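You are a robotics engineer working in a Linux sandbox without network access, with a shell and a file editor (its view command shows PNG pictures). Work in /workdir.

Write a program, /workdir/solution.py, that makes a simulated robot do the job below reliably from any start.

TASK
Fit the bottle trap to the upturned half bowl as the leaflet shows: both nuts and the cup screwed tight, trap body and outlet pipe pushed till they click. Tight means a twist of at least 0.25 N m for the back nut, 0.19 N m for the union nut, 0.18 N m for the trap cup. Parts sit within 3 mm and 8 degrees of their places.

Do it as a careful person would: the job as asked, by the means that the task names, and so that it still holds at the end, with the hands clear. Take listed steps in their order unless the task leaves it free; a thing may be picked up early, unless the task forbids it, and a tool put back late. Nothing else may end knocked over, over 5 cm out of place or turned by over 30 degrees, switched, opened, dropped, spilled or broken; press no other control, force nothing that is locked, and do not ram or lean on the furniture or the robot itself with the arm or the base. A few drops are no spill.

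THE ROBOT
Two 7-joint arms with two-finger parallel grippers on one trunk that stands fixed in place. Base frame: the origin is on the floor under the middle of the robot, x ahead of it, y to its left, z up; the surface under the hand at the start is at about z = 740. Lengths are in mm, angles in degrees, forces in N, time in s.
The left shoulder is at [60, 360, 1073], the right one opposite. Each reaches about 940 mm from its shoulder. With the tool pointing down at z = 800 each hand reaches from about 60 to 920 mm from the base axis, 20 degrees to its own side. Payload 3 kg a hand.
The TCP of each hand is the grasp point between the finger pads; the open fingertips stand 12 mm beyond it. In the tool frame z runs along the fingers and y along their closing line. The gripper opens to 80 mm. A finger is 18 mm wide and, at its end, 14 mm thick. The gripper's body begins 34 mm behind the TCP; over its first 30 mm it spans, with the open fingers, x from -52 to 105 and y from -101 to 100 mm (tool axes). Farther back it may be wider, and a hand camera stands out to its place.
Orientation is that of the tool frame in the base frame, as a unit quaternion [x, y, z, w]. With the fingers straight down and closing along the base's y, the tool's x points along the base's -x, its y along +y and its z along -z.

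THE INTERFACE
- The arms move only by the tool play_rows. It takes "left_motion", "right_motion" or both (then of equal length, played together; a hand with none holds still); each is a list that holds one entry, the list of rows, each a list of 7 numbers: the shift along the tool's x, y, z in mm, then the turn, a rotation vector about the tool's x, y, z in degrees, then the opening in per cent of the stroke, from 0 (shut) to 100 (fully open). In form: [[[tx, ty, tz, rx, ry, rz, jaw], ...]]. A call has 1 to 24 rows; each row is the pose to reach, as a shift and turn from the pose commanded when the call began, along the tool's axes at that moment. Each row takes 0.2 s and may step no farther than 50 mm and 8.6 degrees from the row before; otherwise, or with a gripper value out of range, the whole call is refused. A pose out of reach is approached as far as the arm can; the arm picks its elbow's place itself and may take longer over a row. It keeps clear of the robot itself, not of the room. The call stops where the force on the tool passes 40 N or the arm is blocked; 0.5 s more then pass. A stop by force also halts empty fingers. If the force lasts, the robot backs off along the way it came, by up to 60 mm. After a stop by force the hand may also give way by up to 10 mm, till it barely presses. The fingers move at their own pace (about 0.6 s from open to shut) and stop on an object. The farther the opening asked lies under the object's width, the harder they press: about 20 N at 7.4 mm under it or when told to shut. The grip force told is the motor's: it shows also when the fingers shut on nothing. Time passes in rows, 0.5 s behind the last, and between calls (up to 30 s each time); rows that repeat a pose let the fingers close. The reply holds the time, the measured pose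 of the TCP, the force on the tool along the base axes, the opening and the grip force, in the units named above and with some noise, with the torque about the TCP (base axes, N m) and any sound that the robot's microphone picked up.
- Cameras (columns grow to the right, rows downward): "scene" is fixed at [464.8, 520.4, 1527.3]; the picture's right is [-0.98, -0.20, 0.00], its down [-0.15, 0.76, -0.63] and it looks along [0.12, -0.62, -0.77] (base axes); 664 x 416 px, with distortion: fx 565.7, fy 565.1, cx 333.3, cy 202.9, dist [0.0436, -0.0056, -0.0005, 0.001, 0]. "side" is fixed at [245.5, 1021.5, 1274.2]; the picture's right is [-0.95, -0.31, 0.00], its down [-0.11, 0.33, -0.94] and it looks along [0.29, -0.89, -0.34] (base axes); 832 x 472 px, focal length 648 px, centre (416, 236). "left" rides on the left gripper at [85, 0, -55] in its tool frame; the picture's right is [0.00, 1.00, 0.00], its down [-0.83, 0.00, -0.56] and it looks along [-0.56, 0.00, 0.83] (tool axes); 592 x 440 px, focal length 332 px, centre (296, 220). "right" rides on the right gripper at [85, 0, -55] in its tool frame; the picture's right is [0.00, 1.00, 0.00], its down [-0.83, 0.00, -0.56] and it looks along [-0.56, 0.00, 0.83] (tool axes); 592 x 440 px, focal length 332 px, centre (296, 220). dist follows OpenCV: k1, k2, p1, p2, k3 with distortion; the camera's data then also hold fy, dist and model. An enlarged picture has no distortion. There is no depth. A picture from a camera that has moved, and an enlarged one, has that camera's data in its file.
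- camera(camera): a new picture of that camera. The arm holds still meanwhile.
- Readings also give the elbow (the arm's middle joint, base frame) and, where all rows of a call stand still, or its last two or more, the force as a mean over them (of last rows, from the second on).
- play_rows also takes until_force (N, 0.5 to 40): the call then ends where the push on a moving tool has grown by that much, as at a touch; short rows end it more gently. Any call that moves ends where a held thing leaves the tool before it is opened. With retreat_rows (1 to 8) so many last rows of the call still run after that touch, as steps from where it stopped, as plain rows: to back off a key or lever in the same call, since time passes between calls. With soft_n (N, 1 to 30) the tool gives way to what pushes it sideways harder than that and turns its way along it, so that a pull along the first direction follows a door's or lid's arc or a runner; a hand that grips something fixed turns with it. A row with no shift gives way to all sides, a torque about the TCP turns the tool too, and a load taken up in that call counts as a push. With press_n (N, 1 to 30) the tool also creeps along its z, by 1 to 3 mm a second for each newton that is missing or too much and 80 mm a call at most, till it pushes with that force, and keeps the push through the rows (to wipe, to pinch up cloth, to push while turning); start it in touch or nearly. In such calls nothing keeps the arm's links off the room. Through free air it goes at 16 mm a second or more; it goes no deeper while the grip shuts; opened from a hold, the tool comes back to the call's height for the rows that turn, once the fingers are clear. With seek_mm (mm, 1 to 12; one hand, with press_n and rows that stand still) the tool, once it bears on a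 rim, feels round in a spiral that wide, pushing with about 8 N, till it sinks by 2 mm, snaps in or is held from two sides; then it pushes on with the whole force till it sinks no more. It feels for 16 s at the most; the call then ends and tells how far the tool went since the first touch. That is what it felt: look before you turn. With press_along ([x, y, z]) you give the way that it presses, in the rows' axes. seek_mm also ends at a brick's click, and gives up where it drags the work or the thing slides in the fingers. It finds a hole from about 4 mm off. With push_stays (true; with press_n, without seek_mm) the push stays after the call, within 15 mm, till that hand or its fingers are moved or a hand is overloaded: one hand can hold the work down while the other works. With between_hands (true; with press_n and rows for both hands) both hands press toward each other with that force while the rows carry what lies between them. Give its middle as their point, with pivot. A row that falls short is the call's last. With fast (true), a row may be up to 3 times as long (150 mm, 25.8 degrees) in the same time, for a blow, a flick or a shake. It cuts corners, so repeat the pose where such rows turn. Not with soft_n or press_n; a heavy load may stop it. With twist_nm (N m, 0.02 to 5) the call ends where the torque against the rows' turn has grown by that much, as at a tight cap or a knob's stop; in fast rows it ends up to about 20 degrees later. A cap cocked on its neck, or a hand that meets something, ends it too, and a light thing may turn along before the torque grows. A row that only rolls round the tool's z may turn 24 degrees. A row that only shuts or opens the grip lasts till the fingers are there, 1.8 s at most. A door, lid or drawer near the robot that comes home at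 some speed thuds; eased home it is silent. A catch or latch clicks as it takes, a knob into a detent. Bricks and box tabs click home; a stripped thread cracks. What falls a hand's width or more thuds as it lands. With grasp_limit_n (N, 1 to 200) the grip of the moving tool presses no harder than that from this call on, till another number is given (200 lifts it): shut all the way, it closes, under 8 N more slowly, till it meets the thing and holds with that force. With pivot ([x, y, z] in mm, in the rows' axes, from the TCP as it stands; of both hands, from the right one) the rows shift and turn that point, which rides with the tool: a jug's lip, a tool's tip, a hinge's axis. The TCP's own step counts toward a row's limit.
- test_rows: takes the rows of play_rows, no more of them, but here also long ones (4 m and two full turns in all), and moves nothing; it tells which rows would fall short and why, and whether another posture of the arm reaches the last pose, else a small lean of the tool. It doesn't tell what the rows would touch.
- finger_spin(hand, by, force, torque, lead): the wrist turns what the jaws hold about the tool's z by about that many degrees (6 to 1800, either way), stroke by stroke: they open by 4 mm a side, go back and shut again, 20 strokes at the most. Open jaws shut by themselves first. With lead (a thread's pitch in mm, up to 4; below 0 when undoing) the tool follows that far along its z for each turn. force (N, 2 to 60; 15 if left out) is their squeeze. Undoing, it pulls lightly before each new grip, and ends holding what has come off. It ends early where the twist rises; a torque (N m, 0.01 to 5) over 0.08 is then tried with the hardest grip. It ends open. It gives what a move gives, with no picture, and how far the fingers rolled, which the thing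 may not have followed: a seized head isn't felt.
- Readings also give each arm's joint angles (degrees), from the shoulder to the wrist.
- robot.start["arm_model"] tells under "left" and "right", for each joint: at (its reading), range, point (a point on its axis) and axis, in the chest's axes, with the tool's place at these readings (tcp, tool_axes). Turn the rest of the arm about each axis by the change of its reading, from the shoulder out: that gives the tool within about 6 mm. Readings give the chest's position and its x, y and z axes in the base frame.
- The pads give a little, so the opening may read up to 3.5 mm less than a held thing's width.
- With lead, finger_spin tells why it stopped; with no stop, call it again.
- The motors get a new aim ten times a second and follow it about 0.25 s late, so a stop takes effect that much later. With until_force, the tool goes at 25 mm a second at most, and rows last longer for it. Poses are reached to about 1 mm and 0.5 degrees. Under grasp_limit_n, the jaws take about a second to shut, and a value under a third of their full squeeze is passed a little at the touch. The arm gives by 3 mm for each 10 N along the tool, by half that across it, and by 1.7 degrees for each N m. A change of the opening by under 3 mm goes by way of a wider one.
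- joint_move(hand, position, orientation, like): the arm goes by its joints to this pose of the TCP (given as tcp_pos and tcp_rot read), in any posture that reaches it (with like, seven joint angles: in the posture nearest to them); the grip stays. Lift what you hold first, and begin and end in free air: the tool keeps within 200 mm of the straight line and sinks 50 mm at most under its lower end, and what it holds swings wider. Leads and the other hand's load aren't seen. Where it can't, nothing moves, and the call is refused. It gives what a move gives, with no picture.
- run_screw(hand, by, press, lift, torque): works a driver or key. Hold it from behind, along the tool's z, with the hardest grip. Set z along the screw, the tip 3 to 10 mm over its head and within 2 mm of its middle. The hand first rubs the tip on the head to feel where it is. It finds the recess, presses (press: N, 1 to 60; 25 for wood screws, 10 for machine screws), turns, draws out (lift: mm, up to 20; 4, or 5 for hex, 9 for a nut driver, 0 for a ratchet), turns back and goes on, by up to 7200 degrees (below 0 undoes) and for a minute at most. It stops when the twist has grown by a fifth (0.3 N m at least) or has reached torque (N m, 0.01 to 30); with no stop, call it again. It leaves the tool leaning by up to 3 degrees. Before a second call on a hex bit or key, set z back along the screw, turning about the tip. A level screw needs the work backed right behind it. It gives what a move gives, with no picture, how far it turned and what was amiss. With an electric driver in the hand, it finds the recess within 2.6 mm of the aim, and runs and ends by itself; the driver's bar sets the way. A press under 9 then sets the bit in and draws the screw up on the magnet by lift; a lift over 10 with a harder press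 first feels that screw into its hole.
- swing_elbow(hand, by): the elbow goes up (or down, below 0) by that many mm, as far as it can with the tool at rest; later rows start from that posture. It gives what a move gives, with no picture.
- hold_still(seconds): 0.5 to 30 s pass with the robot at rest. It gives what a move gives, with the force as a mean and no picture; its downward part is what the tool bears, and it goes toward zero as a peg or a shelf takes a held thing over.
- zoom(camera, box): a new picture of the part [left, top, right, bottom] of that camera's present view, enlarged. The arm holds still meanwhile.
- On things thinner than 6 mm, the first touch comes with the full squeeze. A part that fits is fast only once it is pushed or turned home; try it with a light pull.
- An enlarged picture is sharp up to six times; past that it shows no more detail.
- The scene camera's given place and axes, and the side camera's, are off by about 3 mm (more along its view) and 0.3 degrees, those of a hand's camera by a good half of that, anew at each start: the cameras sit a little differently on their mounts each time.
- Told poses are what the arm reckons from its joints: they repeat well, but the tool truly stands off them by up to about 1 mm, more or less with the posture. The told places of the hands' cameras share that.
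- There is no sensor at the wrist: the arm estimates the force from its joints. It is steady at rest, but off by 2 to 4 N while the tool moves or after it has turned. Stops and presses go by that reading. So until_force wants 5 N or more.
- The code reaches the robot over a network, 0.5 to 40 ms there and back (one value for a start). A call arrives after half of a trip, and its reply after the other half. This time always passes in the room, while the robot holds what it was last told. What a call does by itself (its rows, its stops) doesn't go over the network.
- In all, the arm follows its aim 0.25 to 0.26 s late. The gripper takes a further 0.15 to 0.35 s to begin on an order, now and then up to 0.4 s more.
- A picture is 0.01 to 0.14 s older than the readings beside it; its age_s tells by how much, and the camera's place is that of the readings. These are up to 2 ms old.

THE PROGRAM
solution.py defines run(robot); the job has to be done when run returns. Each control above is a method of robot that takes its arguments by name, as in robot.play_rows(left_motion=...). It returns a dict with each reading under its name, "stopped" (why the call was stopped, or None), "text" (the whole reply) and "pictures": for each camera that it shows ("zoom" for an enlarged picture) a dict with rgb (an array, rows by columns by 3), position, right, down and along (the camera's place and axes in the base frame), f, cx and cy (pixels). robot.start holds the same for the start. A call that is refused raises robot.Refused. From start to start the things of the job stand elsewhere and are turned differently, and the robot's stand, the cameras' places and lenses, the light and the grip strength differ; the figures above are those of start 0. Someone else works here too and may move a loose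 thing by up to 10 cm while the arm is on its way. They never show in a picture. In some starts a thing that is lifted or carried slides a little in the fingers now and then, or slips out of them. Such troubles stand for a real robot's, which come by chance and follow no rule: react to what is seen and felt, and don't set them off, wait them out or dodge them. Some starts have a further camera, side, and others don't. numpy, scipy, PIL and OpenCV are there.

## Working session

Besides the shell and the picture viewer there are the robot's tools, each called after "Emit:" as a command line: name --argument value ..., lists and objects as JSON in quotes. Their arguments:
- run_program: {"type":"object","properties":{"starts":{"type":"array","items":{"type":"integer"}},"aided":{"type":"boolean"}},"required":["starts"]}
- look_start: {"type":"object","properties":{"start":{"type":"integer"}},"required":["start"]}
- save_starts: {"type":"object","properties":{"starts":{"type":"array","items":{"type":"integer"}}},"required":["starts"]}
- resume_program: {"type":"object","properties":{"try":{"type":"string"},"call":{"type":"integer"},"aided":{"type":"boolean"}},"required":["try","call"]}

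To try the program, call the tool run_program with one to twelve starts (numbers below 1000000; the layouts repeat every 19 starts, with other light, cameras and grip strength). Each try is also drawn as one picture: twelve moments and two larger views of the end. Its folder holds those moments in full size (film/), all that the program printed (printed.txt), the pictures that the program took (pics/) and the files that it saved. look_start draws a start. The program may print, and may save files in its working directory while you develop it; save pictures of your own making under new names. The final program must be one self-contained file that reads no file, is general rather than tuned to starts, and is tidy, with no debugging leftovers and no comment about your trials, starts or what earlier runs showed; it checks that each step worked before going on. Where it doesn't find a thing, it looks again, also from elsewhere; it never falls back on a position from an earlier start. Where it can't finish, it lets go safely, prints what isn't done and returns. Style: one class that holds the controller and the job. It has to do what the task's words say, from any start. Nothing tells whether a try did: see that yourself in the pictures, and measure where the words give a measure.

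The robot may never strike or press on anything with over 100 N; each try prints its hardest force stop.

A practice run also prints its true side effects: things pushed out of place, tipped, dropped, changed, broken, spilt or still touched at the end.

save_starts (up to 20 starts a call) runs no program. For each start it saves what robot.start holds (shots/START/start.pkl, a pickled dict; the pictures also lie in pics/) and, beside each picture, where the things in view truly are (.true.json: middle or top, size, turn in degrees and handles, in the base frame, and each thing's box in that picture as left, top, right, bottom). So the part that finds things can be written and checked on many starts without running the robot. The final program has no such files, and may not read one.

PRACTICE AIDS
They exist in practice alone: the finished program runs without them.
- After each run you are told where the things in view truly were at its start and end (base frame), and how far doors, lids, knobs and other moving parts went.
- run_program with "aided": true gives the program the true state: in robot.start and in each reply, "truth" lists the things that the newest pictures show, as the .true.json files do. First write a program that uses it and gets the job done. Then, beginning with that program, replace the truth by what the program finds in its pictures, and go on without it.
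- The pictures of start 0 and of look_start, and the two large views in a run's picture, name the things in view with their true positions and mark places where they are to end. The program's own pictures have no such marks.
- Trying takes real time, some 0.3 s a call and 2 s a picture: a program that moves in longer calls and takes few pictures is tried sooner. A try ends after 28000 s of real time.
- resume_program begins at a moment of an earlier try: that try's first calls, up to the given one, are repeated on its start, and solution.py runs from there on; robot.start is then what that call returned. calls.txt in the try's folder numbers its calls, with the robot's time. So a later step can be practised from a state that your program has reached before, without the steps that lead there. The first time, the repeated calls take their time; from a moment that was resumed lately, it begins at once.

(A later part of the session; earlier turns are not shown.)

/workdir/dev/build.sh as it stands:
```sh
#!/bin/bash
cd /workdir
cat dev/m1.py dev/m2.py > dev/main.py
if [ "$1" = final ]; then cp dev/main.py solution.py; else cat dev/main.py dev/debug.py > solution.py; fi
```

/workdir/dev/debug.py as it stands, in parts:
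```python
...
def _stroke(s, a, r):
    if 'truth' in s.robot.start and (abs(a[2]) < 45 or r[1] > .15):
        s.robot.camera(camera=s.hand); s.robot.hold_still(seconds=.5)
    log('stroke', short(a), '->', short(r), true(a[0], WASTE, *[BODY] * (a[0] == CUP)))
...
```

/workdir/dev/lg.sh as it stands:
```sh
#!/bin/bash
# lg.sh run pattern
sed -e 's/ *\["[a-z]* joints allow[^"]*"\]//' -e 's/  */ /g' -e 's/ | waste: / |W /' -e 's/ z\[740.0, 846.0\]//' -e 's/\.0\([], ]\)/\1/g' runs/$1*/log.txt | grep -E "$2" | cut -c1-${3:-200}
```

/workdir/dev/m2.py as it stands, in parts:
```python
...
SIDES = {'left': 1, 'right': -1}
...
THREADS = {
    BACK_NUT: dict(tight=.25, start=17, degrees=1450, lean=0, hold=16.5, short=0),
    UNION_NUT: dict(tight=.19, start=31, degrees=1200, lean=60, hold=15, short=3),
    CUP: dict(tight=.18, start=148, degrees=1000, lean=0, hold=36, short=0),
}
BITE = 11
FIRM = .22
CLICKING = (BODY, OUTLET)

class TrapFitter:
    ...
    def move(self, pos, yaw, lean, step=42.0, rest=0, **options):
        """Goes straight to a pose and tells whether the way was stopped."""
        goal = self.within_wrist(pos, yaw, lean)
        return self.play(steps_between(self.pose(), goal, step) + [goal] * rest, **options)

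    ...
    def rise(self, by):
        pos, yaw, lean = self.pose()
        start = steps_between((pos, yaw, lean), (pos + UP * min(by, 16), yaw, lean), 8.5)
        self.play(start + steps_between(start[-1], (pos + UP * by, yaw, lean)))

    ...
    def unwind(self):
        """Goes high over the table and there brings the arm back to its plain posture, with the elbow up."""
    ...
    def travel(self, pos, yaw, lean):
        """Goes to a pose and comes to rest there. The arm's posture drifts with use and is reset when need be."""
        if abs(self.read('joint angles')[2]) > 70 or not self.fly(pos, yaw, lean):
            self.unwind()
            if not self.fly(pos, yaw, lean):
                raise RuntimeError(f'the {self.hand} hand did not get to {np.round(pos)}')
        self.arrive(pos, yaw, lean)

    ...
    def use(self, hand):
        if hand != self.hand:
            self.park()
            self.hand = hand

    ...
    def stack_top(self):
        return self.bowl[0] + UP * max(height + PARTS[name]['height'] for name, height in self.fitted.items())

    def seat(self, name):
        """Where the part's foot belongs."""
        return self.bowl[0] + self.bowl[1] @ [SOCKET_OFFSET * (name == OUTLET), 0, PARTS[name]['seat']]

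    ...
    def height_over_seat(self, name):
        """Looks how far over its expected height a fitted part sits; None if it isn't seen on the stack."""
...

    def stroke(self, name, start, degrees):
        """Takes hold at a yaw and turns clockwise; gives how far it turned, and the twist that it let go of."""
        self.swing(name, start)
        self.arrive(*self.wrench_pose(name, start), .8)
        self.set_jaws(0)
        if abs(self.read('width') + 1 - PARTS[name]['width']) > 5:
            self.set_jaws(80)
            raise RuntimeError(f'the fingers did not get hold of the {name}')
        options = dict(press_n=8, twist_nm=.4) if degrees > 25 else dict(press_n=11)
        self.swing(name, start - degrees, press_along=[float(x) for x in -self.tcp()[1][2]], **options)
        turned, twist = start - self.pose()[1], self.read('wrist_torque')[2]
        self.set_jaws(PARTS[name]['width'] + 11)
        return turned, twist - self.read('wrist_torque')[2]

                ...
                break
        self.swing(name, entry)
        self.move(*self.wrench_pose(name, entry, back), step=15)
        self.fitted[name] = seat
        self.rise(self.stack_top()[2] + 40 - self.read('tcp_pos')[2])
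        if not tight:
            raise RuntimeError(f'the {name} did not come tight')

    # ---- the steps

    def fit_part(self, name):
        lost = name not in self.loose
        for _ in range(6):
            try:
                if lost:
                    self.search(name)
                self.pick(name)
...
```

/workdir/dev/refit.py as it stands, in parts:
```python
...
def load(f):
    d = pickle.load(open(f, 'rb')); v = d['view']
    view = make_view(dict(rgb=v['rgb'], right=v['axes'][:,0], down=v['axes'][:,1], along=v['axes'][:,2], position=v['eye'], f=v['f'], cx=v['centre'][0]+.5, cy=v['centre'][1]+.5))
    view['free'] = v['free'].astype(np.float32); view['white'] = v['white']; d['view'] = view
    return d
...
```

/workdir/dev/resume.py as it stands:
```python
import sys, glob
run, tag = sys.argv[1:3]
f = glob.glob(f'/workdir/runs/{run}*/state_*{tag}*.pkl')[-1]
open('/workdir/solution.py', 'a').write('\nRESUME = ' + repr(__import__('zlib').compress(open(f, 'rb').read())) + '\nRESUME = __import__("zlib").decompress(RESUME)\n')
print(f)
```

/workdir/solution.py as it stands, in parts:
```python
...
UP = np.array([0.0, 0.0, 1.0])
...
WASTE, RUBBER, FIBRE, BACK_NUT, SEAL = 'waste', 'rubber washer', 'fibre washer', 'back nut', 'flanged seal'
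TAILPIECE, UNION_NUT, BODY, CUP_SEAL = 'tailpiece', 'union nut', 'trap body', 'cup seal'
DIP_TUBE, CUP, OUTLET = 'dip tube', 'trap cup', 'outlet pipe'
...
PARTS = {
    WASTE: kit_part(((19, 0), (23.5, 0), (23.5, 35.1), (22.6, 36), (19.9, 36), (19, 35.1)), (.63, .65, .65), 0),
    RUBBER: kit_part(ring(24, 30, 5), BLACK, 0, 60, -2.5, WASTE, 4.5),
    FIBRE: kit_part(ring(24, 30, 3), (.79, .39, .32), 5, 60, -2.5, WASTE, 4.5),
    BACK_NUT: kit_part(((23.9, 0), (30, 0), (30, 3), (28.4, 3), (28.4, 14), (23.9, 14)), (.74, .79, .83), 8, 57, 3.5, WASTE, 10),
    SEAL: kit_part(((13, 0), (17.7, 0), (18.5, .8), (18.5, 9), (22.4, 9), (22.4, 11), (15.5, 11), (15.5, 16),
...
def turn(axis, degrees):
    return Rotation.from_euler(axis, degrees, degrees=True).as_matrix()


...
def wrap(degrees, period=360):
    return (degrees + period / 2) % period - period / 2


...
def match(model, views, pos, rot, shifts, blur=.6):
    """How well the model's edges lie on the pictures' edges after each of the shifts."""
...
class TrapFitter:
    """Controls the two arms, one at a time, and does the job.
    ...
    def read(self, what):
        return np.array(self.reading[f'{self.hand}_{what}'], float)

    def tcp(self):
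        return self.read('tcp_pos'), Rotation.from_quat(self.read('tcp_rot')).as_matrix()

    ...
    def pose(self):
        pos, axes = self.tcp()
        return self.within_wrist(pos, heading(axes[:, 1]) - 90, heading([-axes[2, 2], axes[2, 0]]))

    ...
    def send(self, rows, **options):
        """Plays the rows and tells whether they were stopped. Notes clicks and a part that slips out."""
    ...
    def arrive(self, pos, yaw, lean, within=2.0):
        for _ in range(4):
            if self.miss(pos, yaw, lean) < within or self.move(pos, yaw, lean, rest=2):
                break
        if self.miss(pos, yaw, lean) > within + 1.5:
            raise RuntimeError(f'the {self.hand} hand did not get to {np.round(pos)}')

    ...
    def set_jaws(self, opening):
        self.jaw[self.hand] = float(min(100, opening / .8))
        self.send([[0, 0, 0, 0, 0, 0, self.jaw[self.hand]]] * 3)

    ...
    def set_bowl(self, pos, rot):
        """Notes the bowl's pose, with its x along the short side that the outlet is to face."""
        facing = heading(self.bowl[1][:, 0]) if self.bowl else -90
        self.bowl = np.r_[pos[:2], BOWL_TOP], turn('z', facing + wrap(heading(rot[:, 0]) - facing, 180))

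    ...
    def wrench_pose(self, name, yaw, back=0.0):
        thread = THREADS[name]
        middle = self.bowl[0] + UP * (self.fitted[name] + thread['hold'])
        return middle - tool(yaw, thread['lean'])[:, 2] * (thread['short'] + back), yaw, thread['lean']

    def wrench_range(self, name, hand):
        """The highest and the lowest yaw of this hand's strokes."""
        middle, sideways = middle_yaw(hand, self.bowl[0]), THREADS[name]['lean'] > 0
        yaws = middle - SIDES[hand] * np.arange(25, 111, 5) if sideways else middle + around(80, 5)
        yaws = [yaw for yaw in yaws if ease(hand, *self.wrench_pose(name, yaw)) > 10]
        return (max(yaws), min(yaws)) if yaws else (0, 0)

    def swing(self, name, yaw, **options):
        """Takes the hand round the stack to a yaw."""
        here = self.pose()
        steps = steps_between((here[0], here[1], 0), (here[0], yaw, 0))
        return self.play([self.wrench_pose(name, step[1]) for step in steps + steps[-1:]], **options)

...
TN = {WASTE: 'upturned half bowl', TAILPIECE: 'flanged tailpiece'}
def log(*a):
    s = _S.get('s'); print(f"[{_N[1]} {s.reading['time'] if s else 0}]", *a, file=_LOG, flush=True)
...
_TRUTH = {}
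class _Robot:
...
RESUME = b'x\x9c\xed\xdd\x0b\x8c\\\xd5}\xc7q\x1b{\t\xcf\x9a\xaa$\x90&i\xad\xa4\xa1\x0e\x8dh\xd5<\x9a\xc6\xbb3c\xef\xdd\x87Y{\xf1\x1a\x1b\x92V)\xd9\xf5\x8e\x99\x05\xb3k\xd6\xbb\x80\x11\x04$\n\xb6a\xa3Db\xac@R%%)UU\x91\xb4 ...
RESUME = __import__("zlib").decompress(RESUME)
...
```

```bash
cd /workdir; dev/lg.sh 040 'RES|!!' 700
```

```text
[8 718.3] RES grip (-95, -90, -87.0) 0.01 [-2. 2. 3.7]
[18 727] RES 4 4:r-96 b-90 p-88 T-46 F3 | 8:r-96 b-90 p-88 T-55 F3 | 12:r-96 b-91 p-87 T-30 F2
[28 735.8] RES -3 -2:r-95 b-90 p-87 T-7 F3 | -5:r-93 b-89 p-87 T-21 F4 | -8:r-90 b-89 p-86 T-55 F1
[47 753.3] RES 3 2:r-92 b-89 p-87 T-11 F4 | 5:r-94 b-90 p-87 T-30 F2 | 8:r-95 b-91 p-87 T-32 F2 | 11:r-97 b-92 p-88 T56 F7 | 14:r-97 b-94 p-88 T-38 F2 | 17:r-97 b-96 p-88 T76 F8
[54 762.5] RES grip (-97, -96, -88.0) 0.23 [-0.4 0.1 3.8]
[64 771.3] RES 4 4:r-98 b-95 p-89 T-35 F4 | 8:r-98 b-96 p-88 T-51 F-0 | 12:r-98 b-98 p-88 T-62 F3
[74 780] RES -3 -2:r-98 b-97 p-89 T-20 F5 | -5:r-97 b-96 p-88 T-67 F4 | -8:r-96 b-94 p-88 T-87 F2
[93 797.5] RES 3 2:r-97 b-94 p-88 T41 F4 | 5:r-97 b-96 p-88 T-8 F3 | 8:r-97 b-98 p-88 T-16 F1 | 11:r-98 b-100 p-89 T-34 F0 | 14:r-97 b-103 p-88 T-29 F-0 | 17:r-98 b-105 p-89 T-14 F0
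[102 808.2] RES grip (-98, -105, -89.0) -0.77 [-3. 2.7 5.8]
[112 817] RES 4 3:r-98 b-106 p-88 T0 F6 | 8:r-99 b-108 p-89 T-55 F3 | 12:r-99 b-109 p-89 T15 F5
[122 825.7] RES -3 -2:r-98 b-109 p-88 T-72 F6 | -5:r-98 b-108 p-88 T-9 F6 | -8:r-98 b-107 p-89 T-68 F4
[138 840.3] RES 3 2:r-97 b-109 p-88 T-34 F5 | 5:r-98 b-110 p-89 T-55 F0 | 8:r-98 b-113 p-88 T-12 F0 | 11:r-98 b-116 p-88 T-50 F-1 | 14:r-98 b-118 p-88 T34 F0
[144 848] RES grip (-98, -118, -88.0) 0.01 [-1.8 0.6 6.6]
[154 856.7] RES 4 4:r-98 b-118 p-88 T-1 F2 | 8:r-99 b-118 p-89 T5 F2 | 11:r-99 b-119 p-89 T-6 F2
[164 865.5] RES -3 -1:r-98 b-119 p-89 T-70 F3 | -5:r-98 b-117 p-89 T-108 F2 | -8:r-98 b-115 p-88 T-31 F-1
[174 874.2] RES 3 2:r-98 b-116 p-89 T18 F-1 | 6:r-98 b-119 p-88 T17 F2 | 9:r-98 b-121 p-88 T-23 F1
[181 883] RES grip (-98, -121, -88.0) -0.76 [-4.3 1.7 3.1]
[191 892] RES 4 4:r-98 b-122 p-89 T-17 F3 | 8:r-99 b-122 p-89 T45 F4 | 12:r-99 b-123 p-89 T-69 F1
[201 900.7] RES -3 -2:r-98 b-122 p-88 T-68 F3 | -5:r-98 b-119 p-89 T-18 F6 | -9:r-97 b-117 p-88 T-18 F1
[220 918.2] RES 3 2:r-98 b-118 p-88 T9 F-1 | 5:r-97 b-120 p-88 T-18 F-1 | 8:r-97 b-122 p-88 T22 F-0 | 11:r-98 b-124 p-88 T-47 F-1 | 15:r-97 b-127 p-88 T15 F-1 | 18:r-98 b-129 p-88 T-40 F-1
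[226 925.9] RES grip (-98, -129, -88.0) -0.03 [-4.4 1.9 6.9]
[233 931.8] RES -4 -3:r-97 b-128 p-88 T-94 F2 | -7:r-97 b-126 p-88 T-54 F3
[242 943.9] RES grip (-97, -127, -88.0) 0.39 [-2.2 -2.5 5.1]
[252 952.6] RES -4 -4:r-97 b-126 p-88 T49 F4 | -8:r-96 b-126 p-88 T-45 F4 | -12:r-96 b-125 p-88 T-38 F6
```

```bash
cd /workdir; awk '{print $1, $4, $5, $6, "|", $11,$12,$13,$14,$15,$16,$17, "|", $18,$19,$20}' runs/040*/joints.txt | sed -n '1,24p'; python - <<'E'
import pickle,glob
f=glob.glob('/workdir/shots/*/start.pkl')[0]
s=pickle.load(open(f,'rb'))
for j in s['arm_model']['left']['joints'] if 'joints' in s['arm_model']['left'] else s['arm_model']['left'].items(): print(j)
E
```

```text
1 645.9 62.5 849.8 | 54.6 35.4 -25.7 113.6 -121.9 26.9 -21.6 | 229.9 182.1 1287.1
2 648.2 61.2 851.1 | 50.1 59.6 -15.3 67.7 -34.8 91.2 -46.9 | 277.1 134.2 1164.0
3 647.2 60.2 851.2 | 50.3 59.6 -15.3 67.9 -35.1 91.2 -47.3 | 275.9 133.0 1163.9
4 647.3 60.3 851.2 | 50.2 59.6 -15.3 67.8 -34.8 91.3 -46.8 | 277.0 134.0 1164.1
5 647.4 60.0 851.2 | 50.2 59.8 -15.3 67.4 -34.7 91.5 -47.0 | 277.0 133.1 1162.9
6 647.5 60.0 851.2 | 50.1 59.9 -15.3 67.3 -34.7 91.5 -47.0 | 277.0 133.1 1162.9
10 648.0 61.4 850.9 | 50.8 57.5 -15.4 71.9 -36.9 87.7 -46.9 | 272.0 133.8 1176.0
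13 647.4 59.3 850.4 | 51.5 55.2 -15.3 76.3 -39.4 83.7 -47.7 | 267.1 135.0 1188.0
16 647.6 60.8 850.6 | 52.0 53.0 -15.5 80.5 -42.0 79.8 -47.7 | 261.9 137.1 1200.0
20 647.9 59.9 850.5 | 51.9 53.8 -15.4 79.1 -41.3 81.0 -47.7 | 264.0 136.1 1196.1
23 647.4 59.6 850.4 | 51.4 55.5 -15.2 75.7 -39.2 84.2 -47.6 | 267.9 135.1 1186.0
26 647.5 59.5 850.4 | 50.8 57.3 -15.1 72.2 -37.3 87.3 -47.4 | 272.0 134.1 1177.0
30 647.4 60.1 850.3 | 51.0 56.6 -15.2 73.7 -38.0 86.1 -47.4 | 269.9 134.0 1181.0
33 647.3 60.7 850.3 | 51.5 54.7 -15.2 77.2 -40.0 83.0 -47.5 | 265.9 135.1 1190.2
36 647.2 60.9 850.2 | 52.0 53.1 -15.4 80.5 -42.1 80.0 -47.5 | 261.9 137.1 1198.9
39 647.1 60.5 849.9 | 52.4 51.7 -15.5 83.2 -44.0 77.3 -47.7 | 259.0 138.0 1207.0
42 647.0 61.0 849.7 | 54.0 50.4 -17.3 86.3 -45.1 73.7 -48.2 | 253.0 137.0 1214.1
45 646.5 60.7 849.4 | 54.4 48.9 -17.5 89.1 -47.3 70.7 -48.2 | 249.0 139.0 1220.9
48 646.1 60.1 849.1 | 54.5 48.8 -17.5 89.5 -47.7 70.4 -48.2 | 248.1 139.1 1221.9
49 647.5 61.5 850.7 | 53.0 53.4 -16.9 80.3 -40.9 79.8 -48.0 | 259.9 134.2 1197.9
50 647.8 60.6 851.0 | 52.9 54.0 -16.8 79.1 -40.5 80.9 -48.5 | 261.1 133.0 1194.9
51 647.5 60.6 850.8 | 52.9 54.0 -16.8 79.2 -40.4 80.9 -48.4 | 261.1 133.0 1194.9
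52 647.5 60.6 850.8 | 52.9 54.0 -16.7 79.2 -40.5 80.8 -48.3 | 261.1 133.0 1194.9
56 648.4 61.7 850.6 | 53.4 52.2 -17.0 82.8 -42.9 77.3 -47.9 | 256.9 134.8 1204.2
('at', [7.29, -16.76, 6.11, 130.12, 1.93, 66.61, 12.34])
('range', [[-164.0, 164.0], [-99.0, 99.0], [-164.0, 164.0], [6.0, 174.0], [-164.0, 164.0], [-33.0, 179.0], [-209.0, 119.0]])
('point', [[60.0, 360.0, 0.0], [60.0, 360.0, 0.0], [-30.4, 371.6, 302.6], [46.4, 352.9, 326.2], [422.0, 267.6, 249.1], [422.0, 267.6, 249.1], [507.8, 248.8, 142.1]])
('axis', [[0.0, 0.0, -1.0], [0.1269, 0.9919, 0.0], [0.2861, -0.0366, -0.9575], [0.2272, 0.9734, 0.0307], [-0.8962, 0.1967, 0.3978], [0.2143, 0.9768, -0.0002], [0.0009, 0.0, 1.0]])
('slides', [False, False, False, False, False, False, False])
('tcp', [507.7, 248.8, 42.1])
('tool_axes', [[-1.0, 0.0006, 0.0009], [0.0006, 1.0, 0.0], [-0.0009, 0.0, -1.0]])
```

```bash
cd /workdir; cat > dev/bench_head.py <<'E'

def run(robot):
    s = TrapFitter(_Robot(robot)); _S['s'] = s
    s.__dict__.update(pickle.loads(RESUME))
    name = UNION_NUT
    del s.loose[name]; s.fitted[name] = 24.5; s.hand = 'left'; s.jaw['left'] = 84.
    s.set_bowl(np.array([648.0, 63.2, 810]), turn('z', -90))
    def rel():
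        s.robot.camera(camera=s.hand); w = _TRUTH[TN[WASTE]]
        s.bowl = (np.r_[np.array(w['centre'][:2]) + [-1.3, .4], 810], s.bowl[1])
        return wrap(_TRUTH[UNION_NUT]['yaw'] - w['yaw']), w['yaw']
    def hs(sec):
        s.reading = s.robot.hold_still(seconds=sec); return s.read('wrist_torque')[2]
    first, last = s.wrench_range(name, 'left')
    down = lambda: -s.tcp()[1][2]
    def grip(y, bias=2.5, **o):
        s.swing(name, y); s.arrive(*s.wrench_pose(name, y), .6); s.jaw['left'] = 0.
        s.send([[0, 0, 0, 0, 0, 0, 0]] * 3, **o)
        if bias: s.send([[*map(float, bias * down()), 0, 0, 0, 0]] * 2)
    def spin(angles, **o):
        d = down()
        return s.send([[*map(float, d * a / 180), *map(float, d * a), 0] for a in list(angles) + [angles[-1]]], pivot=[0, 0, 3], **o)
    def ramp(total, step): return list(np.linspace(0, total, int(abs(total) / step) + 2)[1:])
    def goto(target):
        for _ in range(6):
            r = rel()[0]
            if abs(r - target) < 3: break
            a = np.clip(r - target, -75, 75)
            grip(first if a > 0 else first + a, 0); spin(ramp(a, 7), press_n=11, press_along=list(map(float, down()))); s.set_jaws(67)
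        return rel()[0]
E
cat > dev/exp8.py <<'E'
    for target in (-95, -70, -40, -15, 30):
        r = goto(target); s.swing(name, first - 40); a = [hs(.5) for _ in range(4)]
        grip(first - 40, 1.5); b = [hs(.5) for _ in range(8)]; s.set_jaws(67)
        log('RES chatter', r, 'open', np.array(a), 'shut', np.array(b), 'heard' in s.reading['text'])
    variants = dict(
        press=lambda: (grip(first, 0), spin(ramp(80, 7), press_n=8, press_along=list(map(float, down())))),
        bias=lambda: (grip(first), spin(ramp(80, 7))),
        fast=lambda: (grip(first), spin(ramp(80, 24), fast=True)),
        light=lambda: (grip(first, 1, grasp_limit_n=9), spin(ramp(80, 7))),
    )
    res = {k: [] for k in variants}
    for n in range(5):
        for k, v in variants.items():
            r0 = goto(8); v(); s.jaw['left'] = 84.; s.send([[0, 0, 0, 0, 0, 0, 84.]] * 3, grasp_limit_n=200); r, b = rel()
            res[k].append('%d>%d b%d' % (r0, r, b))
        log('RES', res)
E
dev/build.sh; python dev/resume.py 031_start48 tailpiece; cat dev/bench_head.py dev/exp8.py >> solution.py
```

```text
/workdir/runs/031_start48/state_278_tailpiece.pkl
```

Emit:
resume_program --try "031_start48" --call 384 --aided true

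```text
start 48: the program ran to its end; ended at 1256 s after 477 calls; force stops 0; side effects: none; picture: runs/041_start48/film.png
truly, at the start (base frame, mm): upturned half bowl middle [650.0, 61.0, 793.0], turned -81.0 degrees; rubber washer middle [661.0, 254.0, 751.0], turned -89.0 degrees; fibre washer middle [751.0, 255.0, 750.0], turned -89.0 degrees; flanged seal middle [452.0, -36.0, 748.0], turned 57.0 degrees; flanged tailpiece middle [751.0, -95.0, 771.0], turned -165.0 degrees; dip tube middle [422.0, 39.0, 774.0], turned -60.0 degrees; cup seal middle [841.0, 256.0, 751.0], turned -89.0 degrees; back nut middle [428.0, 155.0, 747.0], turned 64.0 degrees; union nut middle [759.0, -212.0, 751.0], turned -89.0 degrees; trap body middle [644.0, -176.0, 777.0], turned -83.0 degrees; trap cup middle [511.0, -177.0, 764.0], turned 140.0 degrees; outlet pipe middle [426.0, -196.0, 777.0], turned -172.0 degrees; fine filter middle [457.0, -305.0, 769.0], turned -90.0 degrees; sump seal middle [555.0, -305.0, 751.0], turned -90.0 degrees; blue filter cartridge middle [595.0, 362.0, 782.0], turned -90.0 degrees; seal rest middle [555.0, -305.0, 744.0], turned -90.0 degrees
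truly, at the end (base frame, mm): upturned half bowl middle [588.0, 64.0, 793.0], turned -178.0 degrees; rubber washer middle [588.0, 64.0, 812.0], turned 174.0 degrees; fibre washer middle [588.0, 64.0, 816.0], turned 173.0 degrees; flanged seal middle [588.0, 64.0, 845.0], turned -32.0 degrees; flanged tailpiece middle [588.0, 64.0, 879.0], turned 103.0 degrees; dip tube middle [422.0, 39.0, 774.0], turned -60.0 degrees; cup seal middle [840.0, 256.0, 751.0], turned -89.0 degrees; back nut middle [588.0, 64.0, 825.0], turned -44.0 degrees; union nut middle [588.0, 64.0, 845.0], turned 169.0 degrees; trap body middle [644.0, -176.0, 777.0], turned -83.0 degrees; trap cup middle [511.0, -177.0, 764.0], turned 140.0 degrees; outlet pipe middle [426.0, -196.0, 777.0], turned -172.0 degrees; washer rest middle [749.0, 255.0, 744.0], turned -89.0 degrees; blue filter cartridge middle [595.0, 362.0, 782.0], turned -90.0 degrees; white filter cartridge middle [685.0, 362.0, 782.0], turned -90.0 degrees; black filter cartridge middle [775.0, 362.0, 782.0], turned -90.0 degrees
```

```bash
cd /workdir; dev/lg.sh 041 'RES chat|!!' 300; dev/lg.sh 041 'RES \{' 900 | tail -1
```

```text
[23 731.2] RES chatter -95 open [-0.28 -0.27 -0.29 -0.3 ] shut [ 0.28 0.2 -0.46 -0.39 -0.49 -0.54 -0.59 -0.54] False
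[54 764] RES chatter -71 open [-0.17 -0.14 -0.12 -0.14] shut [-0.11 -0.07 -0.11 -0.11 -0.08 -0.09 -0.09 -0.09] False
[80 792.5] RES chatter -40 open [-0.26 -0.27 -0.26 -0.26] shut [-0.23 -0.22 -0.32 -0.32 -0.32 -0.32 -0.35 -0.33] False
[110 824.5] RES chatter -15 open [-0.27 -0.28 -0.28 -0.27] shut [-0.21 -0.22 -0.14 -0.22 -0.29 -0.21 -0.22 -0.27] False
[141 857.7] RES chatter 29 open [-0.12 -0.15 -0.17 -0.19] shut [-0.3 -0.24 -0.29 -0.19 -0.27 -0.24 -0.24 -0.24] False
[475 1256.5] RES {'press': ['8>-71 b-89', '7>-72 b157', '8>-21 b65', '8>-63 b-3', '8>-45 b-95'], 'bias': ['7>-9 b-147', '8>-25 b120', '8>-9 b12', '8>-8 b-36', '8>-24 b-112'], 'fast': ['8>-9 b162', '8>-29 b90', '8>-55 b6', '7>-27 b-67', '7>-9 b-171'], 'light': ['8>-23 b158', '7>-8 b84', '6>-17 b1', '8>-10 b-74', '9>-13 b-178']}
```

```bash
cd /workdir; cat > dev/exp9.py <<'E'
    def sweep(step, n):
        out = []; y0 = s.pose()[1]; r0 = rel()[0]; stuck = 0
        for k in range(n):
            spin([step]); t = hs(1); bowl = s.bowl
            r, b = rel(); s.bowl = bowl; p = wrap(_TRUTH[TN[TAILPIECE]]['yaw'] - b); q = wrap(_TRUTH[SEAL]['yaw'] - b) if SEAL in _TRUTH else 0
            out.append('%.0f:r%d b%d p%d T%.0f F%.0f' % (y0 - s.pose()[1], r, b, p, 100 * t, s.read('force')[2]))
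            stuck = stuck + 1 if abs(r - r0) < abs(step) / 3 else 0; r0 = r
            if stuck > 2: break
        log('RES', step, ' | '.join(out)); return stuck > 2
    for bias in (2.5, 5):
        goto(12); grip(first, bias); log('RES grip', bias, hs(1), s.read('force'))
        if sweep(3, 25):
            sweep(-2, 5)
            if sweep(3, 10): sweep(-2, 5); sweep(3, 10)
        s.set_jaws(67)
E
dev/build.sh; python dev/resume.py 031_start48 tailpiece; cat dev/bench_head.py dev/exp9.py >> solution.py
```

```text
/workdir/runs/031_start48/state_278_tailpiece.pkl
```

Emit:
resume_program --try "031_start48" --call 384 --aided true

```text
start 48: the program ran to its end; ended at 885 s after 207 calls; force stops 0; side effects: none; picture: runs/042_start48/film.png
truly, at the start (base frame, mm): upturned half bowl middle [650.0, 61.0, 793.0], turned -81.0 degrees; rubber washer middle [661.0, 254.0, 751.0], turned -89.0 degrees; fibre washer middle [751.0, 255.0, 750.0], turned -89.0 degrees; flanged seal middle [452.0, -36.0, 748.0], turned 57.0 degrees; flanged tailpiece middle [751.0, -95.0, 771.0], turned -165.0 degrees; dip tube middle [422.0, 39.0, 774.0], turned -60.0 degrees; cup seal middle [841.0, 256.0, 751.0], turned -89.0 degrees; back nut middle [428.0, 155.0, 747.0], turned 64.0 degrees; union nut middle [759.0, -212.0, 751.0], turned -89.0 degrees; trap body middle [644.0, -176.0, 777.0], turned -83.0 degrees; trap cup middle [511.0, -177.0, 764.0], turned 140.0 degrees; outlet pipe middle [426.0, -196.0, 777.0], turned -172.0 degrees; fine filter middle [457.0, -305.0, 769.0], turned -90.0 degrees; sump seal middle [555.0, -305.0, 751.0], turned -90.0 degrees; blue filter cartridge middle [595.0, 362.0, 782.0], turned -90.0 degrees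; seal rest middle [555.0, -305.0, 744.0], turned -90.0 degrees
truly, at the end (base frame, mm): upturned half bowl middle [642.0, 63.0, 793.0], turned -105.0 degrees; rubber washer middle [642.0, 63.0, 812.0], turned -113.0 degrees; fibre washer middle [642.0, 63.0, 816.0], turned -114.0 degrees; flanged seal middle [643.0, 63.0, 845.0], turned 34.0 degrees; flanged tailpiece middle [643.0, 63.0, 879.0], turned 169.0 degrees; dip tube middle [422.0, 39.0, 774.0], turned -60.0 degrees; cup seal middle [840.0, 256.0, 751.0], turned -89.0 degrees; back nut middle [642.0, 63.0, 825.0], turned 29.0 degrees; union nut middle [642.0, 63.0, 845.0], turned -146.0 degrees; trap body middle [644.0, -176.0, 777.0], turned -83.0 degrees; trap cup middle [511.0, -177.0, 764.0], turned 140.0 degrees; outlet pipe middle [426.0, -196.0, 777.0], turned -172.0 degrees; washer rest middle [749.0, 255.0, 744.0], turned -89.0 degrees; white filter cartridge middle [685.0, 362.0, 782.0], turned -90.0 degrees; blue filter cartridge middle [595.0, 362.0, 782.0], turned -90.0 degrees; trap leaflet middle [952.0, -35.0, 873.0], turned -95.0 degrees
```

```bash
cd /workdir; dev/lg.sh 042 'RES|!!' 900
```

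```text
[21 732.3] RES grip 2.5 -0.37 [-3.2 3.4 6.2]
[97 792.7] RES 3 3:r8 b-88 p-87 T-31 F6 | 6:r5 b-88 p-87 T-22 F5 | 9:r2 b-88 p-87 T-7 F6 | 12:r-1 b-88 p-87 T-28 F6 | 15:r-4 b-88 p-87 T-23 F6 | 18:r-7 b-88 p-87 T-14 F8 | 21:r-10 b-88 p-87 T-30 F5 | 24:r-13 b-88 p-87 T-17 F6 | 27:r-16 b-88 p-87 T-23 F7 | 30:r-19 b-88 p-87 T-26 F6 | 33:r-22 b-88 p-87 T-2 F6 | 36:r-25 b-88 p-87 T-9 F8 | 39:r-28 b-88 p-87 T-4 F6 | 41:r-28 b-89 p-87 T14 F8 | 45:r-27 b-90 p-86 T-2 F4 | 48:r-28 b-90 p-87 T-4 F7 | 50:r-28 b-90 p-87 T34 F8 | 54:r-27 b-91 p-86 T-9 F4 | 56:r-28 b-91 p-87 T71 F5 | 59:r-28 b-93 p-87 T46 F7 | 62:r-28 b-95 p-87 T33 F7 | 66:r-27 b-98 p-86 T21 F8 | 68:r-28 b-100 p-86 T23 F7 | 72:r-28 b-102 p-86 T34 F6 | 74:r-28 b-104 p-86 T61 F6
[114 813.2] RES grip 5 -0.2 [-7. 2.2 12.8]
[157 847] RES 3 3:r10 b-104 p-86 T-22 F12 | 6:r6 b-104 p-86 T-26 F12 | 9:r4 b-104 p-86 T-31 F12 | 12:r1 b-104 p-86 T-31 F11 | 15:r-2 b-104 p-86 T-12 F11 | 18:r-5 b-104 p-86 T-17 F12 | 21:r-8 b-104 p-86 T-21 F12 | 24:r-11 b-104 p-86 T-17 F12 | 27:r-15 b-104 p-86 T-10 F13 | 30:r-17 b-104 p-86 T-21 F10 | 33:r-20 b-104 p-86 T4 F9 | 36:r-20 b-104 p-86 T-8 F11 | 38:r-20 b-104 p-86 T52 F9 | 41:r-20 b-105 p-86 T8 F10
[173 859.1] RES -2 -0:r-20 b-105 p-86 T-48 F10 | -3:r-17 b-105 p-86 T-17 F10 | -5:r-15 b-105 p-86 T-23 F10 | -7:r-13 b-105 p-86 T-21 F9 | -8:r-11 b-105 p-86 T-30 F10
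[204 883.3] RES 3 3:r-14 b-105 p-86 T-25 F9 | 6:r-17 b-105 p-86 T-25 F8 | 9:r-20 b-105 p-86 T-23 F9 | 12:r-23 b-105 p-86 T-23 F9 | 15:r-26 b-105 p-86 T-27 F9 | 18:r-29 b-105 p-86 T-21 F10 | 21:r-32 b-105 p-86 T-24 F9 | 24:r-35 b-105 p-86 T-7 F8 | 26:r-38 b-105 p-86 T-15 F9 | 29:r-41 b-105 p-86 T-20 F8
```

```bash
cd /workdir; for r in 026_start3{1,2,3,4,5,6,7} 027_start0 029_start{39,40,41,42,43,44} 031_start{43,44,45,46,47,48}; do echo -n "$r: "; dev/lg.sh $r 'over seat back' 200 | sed -E 's/.*back nut: [^z]*z(\[[^]]*\]) yaw ([-0-9]+).*yaw ([-0-9]+).*/\1 \2 \3/' | awk '{r=($3-$4+900)%360-180; if (NR==1) r0=r; printf "z%s%s r%d count %d; ", $1,$2, r, (r0-r+900)%360-180+1440}'; echo; done
```

```text
026_start31: 
026_start32: 
026_start33: 
026_start34: 
026_start35: 
026_start36: 
026_start37: 
027_start0: z[827,841] r-13 count 1440; z[818,832] r-24 count 1451; 
029_start39: z[827,841] r83 count 1440; z[818,832] r70 count 1453; 
029_start40: z[827,841] r91 count 1440; z[818,832] r81 count 1450; 
029_start41: z[827,841] r-106 count 1440; z[818,832] r-116 count 1450; 
029_start42: z[827,841] r124 count 1440; z[818,832] r110 count 1454; 
029_start43: z[827,841] r164 count 1440; z[818,832] r153 count 1451; 
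029_start44: z[827,841] r12 count 1440; z[818,832] r0 count 1452; 
031_start43: 
031_start44: z[827,841] r13 count 1440; z[818,832] r2 count 1451; 
031_start45: z[827,841] r-6 count 1440; z[818,832] r-16 count 1450; 
031_start46: z[827,841] r77 count 1440; z[818,832] r65 count 1452; 
031_start47: z[827,841] r-18 count 1440; z[818,832] r-30 count 1452; 
031_start48: z[827,841] r144 count 1440; z[818,832] r134 count 1450; sed: can't read runs/026_start31*/log.txt: No such file or directory
sed: can't read runs/026_start32*/log.txt: No such file or directory
sed: can't read runs/026_start33*/log.txt: No such file or directory
sed: can't read runs/026_start34*/log.txt: No such file or directory
sed: can't read runs/026_start35*/log.txt: No such file or directory
sed: can't read runs/026_start36*/log.txt: No such file or directory
sed: can't read runs/026_start37*/log.txt: No such file or directory
```

```bash
cd /workdir; python - <<'E'
p='dev/m2.py'; t=open(p).read()
a=t.index("    def stroke(self, name, start, degrees):"); b=t.index("    # ---- the steps")
t=t[:a]+'''    def stroke(self, name, start, *turns):
        """Takes hold at a yaw and makes these turns, clockwise; gives their sum and the mean twist after them."""
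        self.swing(name, start)
        self.arrive(*self.wrench_pose(name, start), .8)
        self.set_jaws(0)
        if abs(self.read('width') + 1 - PARTS[name]['width']) > 5:
            self.set_jaws(80)
            raise RuntimeError(f'the fingers did not get hold of the {name}')
        options, twists = dict(press_n=8, twist_nm=.7) if turns[0] > 25 else dict(press_n=11), []
        for yaw in start - np.cumsum(turns):
            self.swing(name, yaw, press_along=[float(x) for x in -self.tcp()[1][2]], **options)
            twists.append(self.read('wrist_torque')[2])
        turned = start - self.pose()[1]
        self.set_jaws(PARTS[name]['width'] + 11)
        return turned, np.mean(twists) - self.read('wrist_torque')[2]

    def run_down(self, name, first, last):
        """Runs a nut or the cup down the free part of its thread, in long strokes."""
        thread, total = THREADS[name], 0.0
        for _ in range(40):
            turned, _ = self.stroke(name, first, min(thread['free'] - total, first - last))
            total += turned
            self.fitted[name] = max(thread['start'] - PITCH * total / 360, PARTS[name]['seat'])
            if total > thread['free'] - 10 or turned < 15:
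                return

    def tighten(self, name, yaw):
        """Goes on in short strokes and tells whether the part came tight.

        A thread may bind before its seat. That is freed by a small turn back, whereas a tight one resists
        that turn too. The twist is read with much noise, so the proof of it is summed over several tries.
        """
        proof = 0.0
        for _ in range(45):
            _, twist = self.stroke(name, yaw, 14, 3, 3)
            if twist > THREADS[name]['tight'] + .05 and proof > .3:
                return True
            proof = max(0, proof - self.stroke(name, yaw - 20, -4, -2, -2)[1] - .13) if twist > .2 else 0
        return False

    def screw(self, name):
        """Screws a nut or the cup tight, with the hand that has the longer stroke."""
        hand = max(SIDES, key=lambda h: np.ptp(self.wrench_range(name, h)) + 15 * (h == self.hand))
        if hand != self.hand:
            self.use(hand)
            self.height_over_seat(name)
        first, last = self.wrench_range(name, hand)
        entry, back = (first + last) / 2, 70 * (THREADS[name]['lean'] > 0)
        self.jaw[hand] = (PARTS[name]['width'] + 11) / .8
        if back:
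            self.unwind()
            self.travel(self.wrench_pose(name, entry, back)[0] + 130 * UP, entry, 0)
        self.travel(*self.wrench_pose(name, entry, back))
        self.move(*self.wrench_pose(name, entry), step=15)
        self.run_down(name, first, last)
        tight = self.tighten(name, entry + 10)
        self.move(*self.wrench_pose(name, self.pose()[1], back), step=15)
        self.fitted[name] = PARTS[name]['seat']
        self.rise(self.stack_top()[2] + 40 - self.read('tcp_pos')[2])
        if not tight:
            raise RuntimeError(f'the {name} did not come tight')

'''+t[b:]
t=t.replace("start=17, degrees=1450,","start=17, free=1420,").replace("start=31, degrees=1200,","start=31, free=1070,").replace("start=148, degrees=1000,","start=148, free=700,")
t=t.replace("BITE = 11\nFIRM = .22\n","PITCH = 2.2\n")
open(p,'w').write(t)
p='dev/debug.py'; t=open(p).read()
t=t.replace("(abs(a[2]) < 45 or r[1] > .15)","(abs(a[2]) < 45 or r[1] > .25 or a[0] == CUP)")
t=t.replace("s.robot.camera(camera=s.hand); s.robot.hold_still(seconds=.5)","s.robot.camera(camera=s.hand)")
open(p,'w').write(t)
E
cat > dev/strokes.py <<'E'
import re,sys,glob
for f in sorted(glob.glob(f'/workdir/runs/{sys.argv[1]}*/log.txt')):
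    out=[];p=None;n=0
    for l in open(f):
        if 'RES' in l: out.append('\n'+l.strip()+'\n'); continue
        m=re.match(r'\[(\d+) [\d.]+\] stroke \(([a-z ]+) ([-\d.]+) ([-\d. ]+)\) -> \(([-\d.]+) ([-\d.]+)\)(.*)',l)
        if not m: continue
        call,name,_,turns,turned,tw,rest=m.groups(); asked=sum(map(float,turns.split())); turned=float(turned); tw=float(tw)
        if len(sys.argv)>2 and sys.argv[2] not in name: continue
        if name!=p: out.append(f'\n{name}@{call}:'); p=name; n=0
        y=[float(x) for x in re.findall(r'yaw ([-\d.]+)',rest)]
        if asked>45 and tw<.25 and asked-turned<3: n+=turned; continue
        if n: out.append('%.0f..'%n); n=0
        base=y[-1] if y else 0
        out.append('[%.0f%s %.0f'%(turned,'/%.0f'%asked if abs(asked-turned)>3 else '',100*tw)+(' r%.0f b%.0f]'%((y[0]-base+180)%360-180,base) if y else ']'))
    print(f.split('/')[-2],' '.join(out))
E
cat > dev/exp10.py <<'E'
    for n in range(6):
        r = goto(5); log('RES from', r, rel())
        ok = s.tighten(name, (first + last) / 2 + 10)
        log('RES', ok, rel())
E
dev/build.sh; python dev/resume.py 031_start48 tailpiece; cat dev/bench_head.py dev/exp10.py >> solution.py
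```

```text
/workdir/runs/031_start48/state_278_tailpiece.pkl
```

Emit:
resume_program --try "031_start48" --call 384 --aided true

```text
start 48: the program ran to its end; ended at 1668 s after 880 calls; force stops 0; side effects: none; picture: runs/043_start48/film.png
truly, at the start (base frame, mm): upturned half bowl middle [650.0, 61.0, 793.0], turned -81.0 degrees; rubber washer middle [661.0, 254.0, 751.0], turned -89.0 degrees; fibre washer middle [751.0, 255.0, 750.0], turned -89.0 degrees; flanged seal middle [452.0, -36.0, 748.0], turned 57.0 degrees; flanged tailpiece middle [751.0, -95.0, 771.0], turned -165.0 degrees; dip tube middle [422.0, 39.0, 774.0], turned -60.0 degrees; cup seal middle [841.0, 256.0, 751.0], turned -89.0 degrees; back nut middle [428.0, 155.0, 747.0], turned 64.0 degrees; union nut middle [759.0, -212.0, 751.0], turned -89.0 degrees; trap body middle [644.0, -176.0, 777.0], turned -83.0 degrees; trap cup middle [511.0, -177.0, 764.0], turned 140.0 degrees; outlet pipe middle [426.0, -196.0, 777.0], turned -172.0 degrees; fine filter middle [457.0, -305.0, 769.0], turned -90.0 degrees; sump seal middle [555.0, -305.0, 751.0], turned -90.0 degrees; blue filter cartridge middle [595.0, 362.0, 782.0], turned -90.0 degrees; seal rest middle [555.0, -305.0, 744.0], turned -90.0 degrees
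truly, at the end (base frame, mm): upturned half bowl middle [601.0, 41.0, 793.0], turned 172.0 degrees; rubber washer middle [601.0, 41.0, 812.0], turned 164.0 degrees; fibre washer middle [601.0, 41.0, 816.0], turned 163.0 degrees; flanged seal middle [601.0, 42.0, 845.0], turned -46.0 degrees; flanged tailpiece middle [602.0, 41.0, 879.0], turned 77.0 degrees; dip tube middle [422.0, 39.0, 774.0], turned -60.0 degrees; cup seal middle [840.0, 256.0, 751.0], turned -89.0 degrees; back nut middle [601.0, 41.0, 825.0], turned -53.0 degrees; union nut middle [601.0, 41.0, 844.0], turned 76.0 degrees; trap body middle [644.0, -176.0, 777.0], turned -83.0 degrees; trap cup middle [511.0, -177.0, 764.0], turned 140.0 degrees; outlet pipe middle [426.0, -196.0, 777.0], turned -172.0 degrees; washer rest middle [749.0, 255.0, 744.0], turned -89.0 degrees; blue filter cartridge middle [595.0, 362.0, 782.0], turned -90.0 degrees; white filter cartridge middle [685.0, 362.0, 782.0], turned -90.0 degrees; trap leaflet middle [952.0, -35.0, 873.0], turned -95.0 degrees
```

```bash
cd /workdir; python dev/strokes.py 043; dev/lg.sh 043 '!!' 200
```

```text
043_start48 
[18 727.3] RES from 5.0 (5.0, -88.0)
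 
union nut@26: [20 -6 r-14 b-89] [20 51 r-20 b-92] [-8 -5 r-12 b-92] [20 -2 r-32 b-92] [20 47 r-39 b-96] [-8 -6 r-31 b-96] [20 -4 r-51 b-96] [20 30 r-60 b-99] [-8 1 r-52 b-99] [20 52 r-52 b-105] [-8 -13 r-44 b-105] [20 -1 r-64 b-105] [20 13 r-82 b-106] [20 51 r-95 b-109] [-8 -50 r-92 b-108] [20 18 r-94 b-111] [20 33 r-96 b-115] [-8 -58 r-96 b-113] [20 59 r-97 b-118] 
[176 899.2] RES True (-97.0, -118.0)
 
[192 918.0] RES from 5.0 (5.0, -114.0)
 [20 -7 r-14 b-114] [20 1 r-34 b-114] [20 71 r-37 b-120] [-8 5 r-29 b-120] [20 2 r-49 b-120] [20 -11 r-69 b-120] [20 26 r-88 b-120] [-8 -13 r-80 b-120] [20 82 r-97 b-121] [-7 -38 r-96 b-121] [20 67 r-98 b-126] [-8 -27 r-96 b-125] [20 40 r-97 b-128] 
[298 1032.6] RES True (-97.0, -128.0)
 
[318 1055.7] RES from 5.0 (5.0, -126.0)
 [20 -9 r-15 b-126] [20 3 r-35 b-126] [20 -1 r-55 b-126] [20 44 r-55 b-130] [-8 -6 r-47 b-130] [20 50 r-55 b-132] [-8 -19 r-47 b-132] [20 50 r-60 b-134] [-8 3 r-52 b-134] [20 63 r-52 b-145] [-8 1 r-44 b-145] [20 2 r-64 b-145] [20 4 r-83 b-145] [20 62 r-97 b-147] [-8 -57 r-96 b-146] [20 45 r-98 b-150] 
[456 1206.9] RES True (-98.0, -150.0)
 
[471 1224.3] RES from 5.0 (5.0, -148.0)
 [20 -18 r-14 b-148] [20 47 r-14 b-154] [-8 12 r-6 b-154] [20 -4 r-27 b-154] [20 -5 r-46 b-154] [19 -4 r-66 b-154] [20 24 r-86 b-154] [-8 9 r-77 b-154] [19 62 r-95 b-155] [-8 -40 r-88 b-155] [20 14 r-94 b-157] [20 42 r-97 b-162] [-8 -43 r-96 b-161] [20 60 r-98 b-165] [-8 -35 r-97 b-165] [20 51 r-98 b-169] 
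[604 1367.5] RES True (-98.0, -169.0)
 
[623 1389.8] RES from 5.0 (5.0, -166.0)
 [20 49 r-9 b-168] [-8 -5 r-1 b-168] [19 -6 r-21 b-168] [20 5 r-40 b-168] [20 5 r-60 b-168] [20 36 r-71 b-170] [-8 7 r-64 b-170] [20 81 r-72 b-174] [-8 3 r-64 b-174] [20 12 r-84 b-174] [20 58 r-96 b-176] [-8 -60 r-91 b-175] [20 32 r-96 b-178] 
[737 1514.5] RES True (-96.0, -178.0)
 
[756 1536.3] RES from 4.0 (4.0, -176.0)
 [19 27 r-14 b-176] [-8 -8 r-6 b-176] [20 76 r-16 b-180] [-8 20 r-9 b-179] [20 -4 r-28 b-179] [20 3 r-47 b-180] [19 9 r-67 b-180] [20 44 r-67 b177] [-8 -5 r-59 b177] [20 0 r-78 b176] [20 43 r-93 b176] [-8 -29 r-85 b176] [20 29 r-95 b175] [-9 -53 r-88 b176] [20 55 r-96 b172] 
[878 1668.2] RES True (-96.0, 172.0)
```

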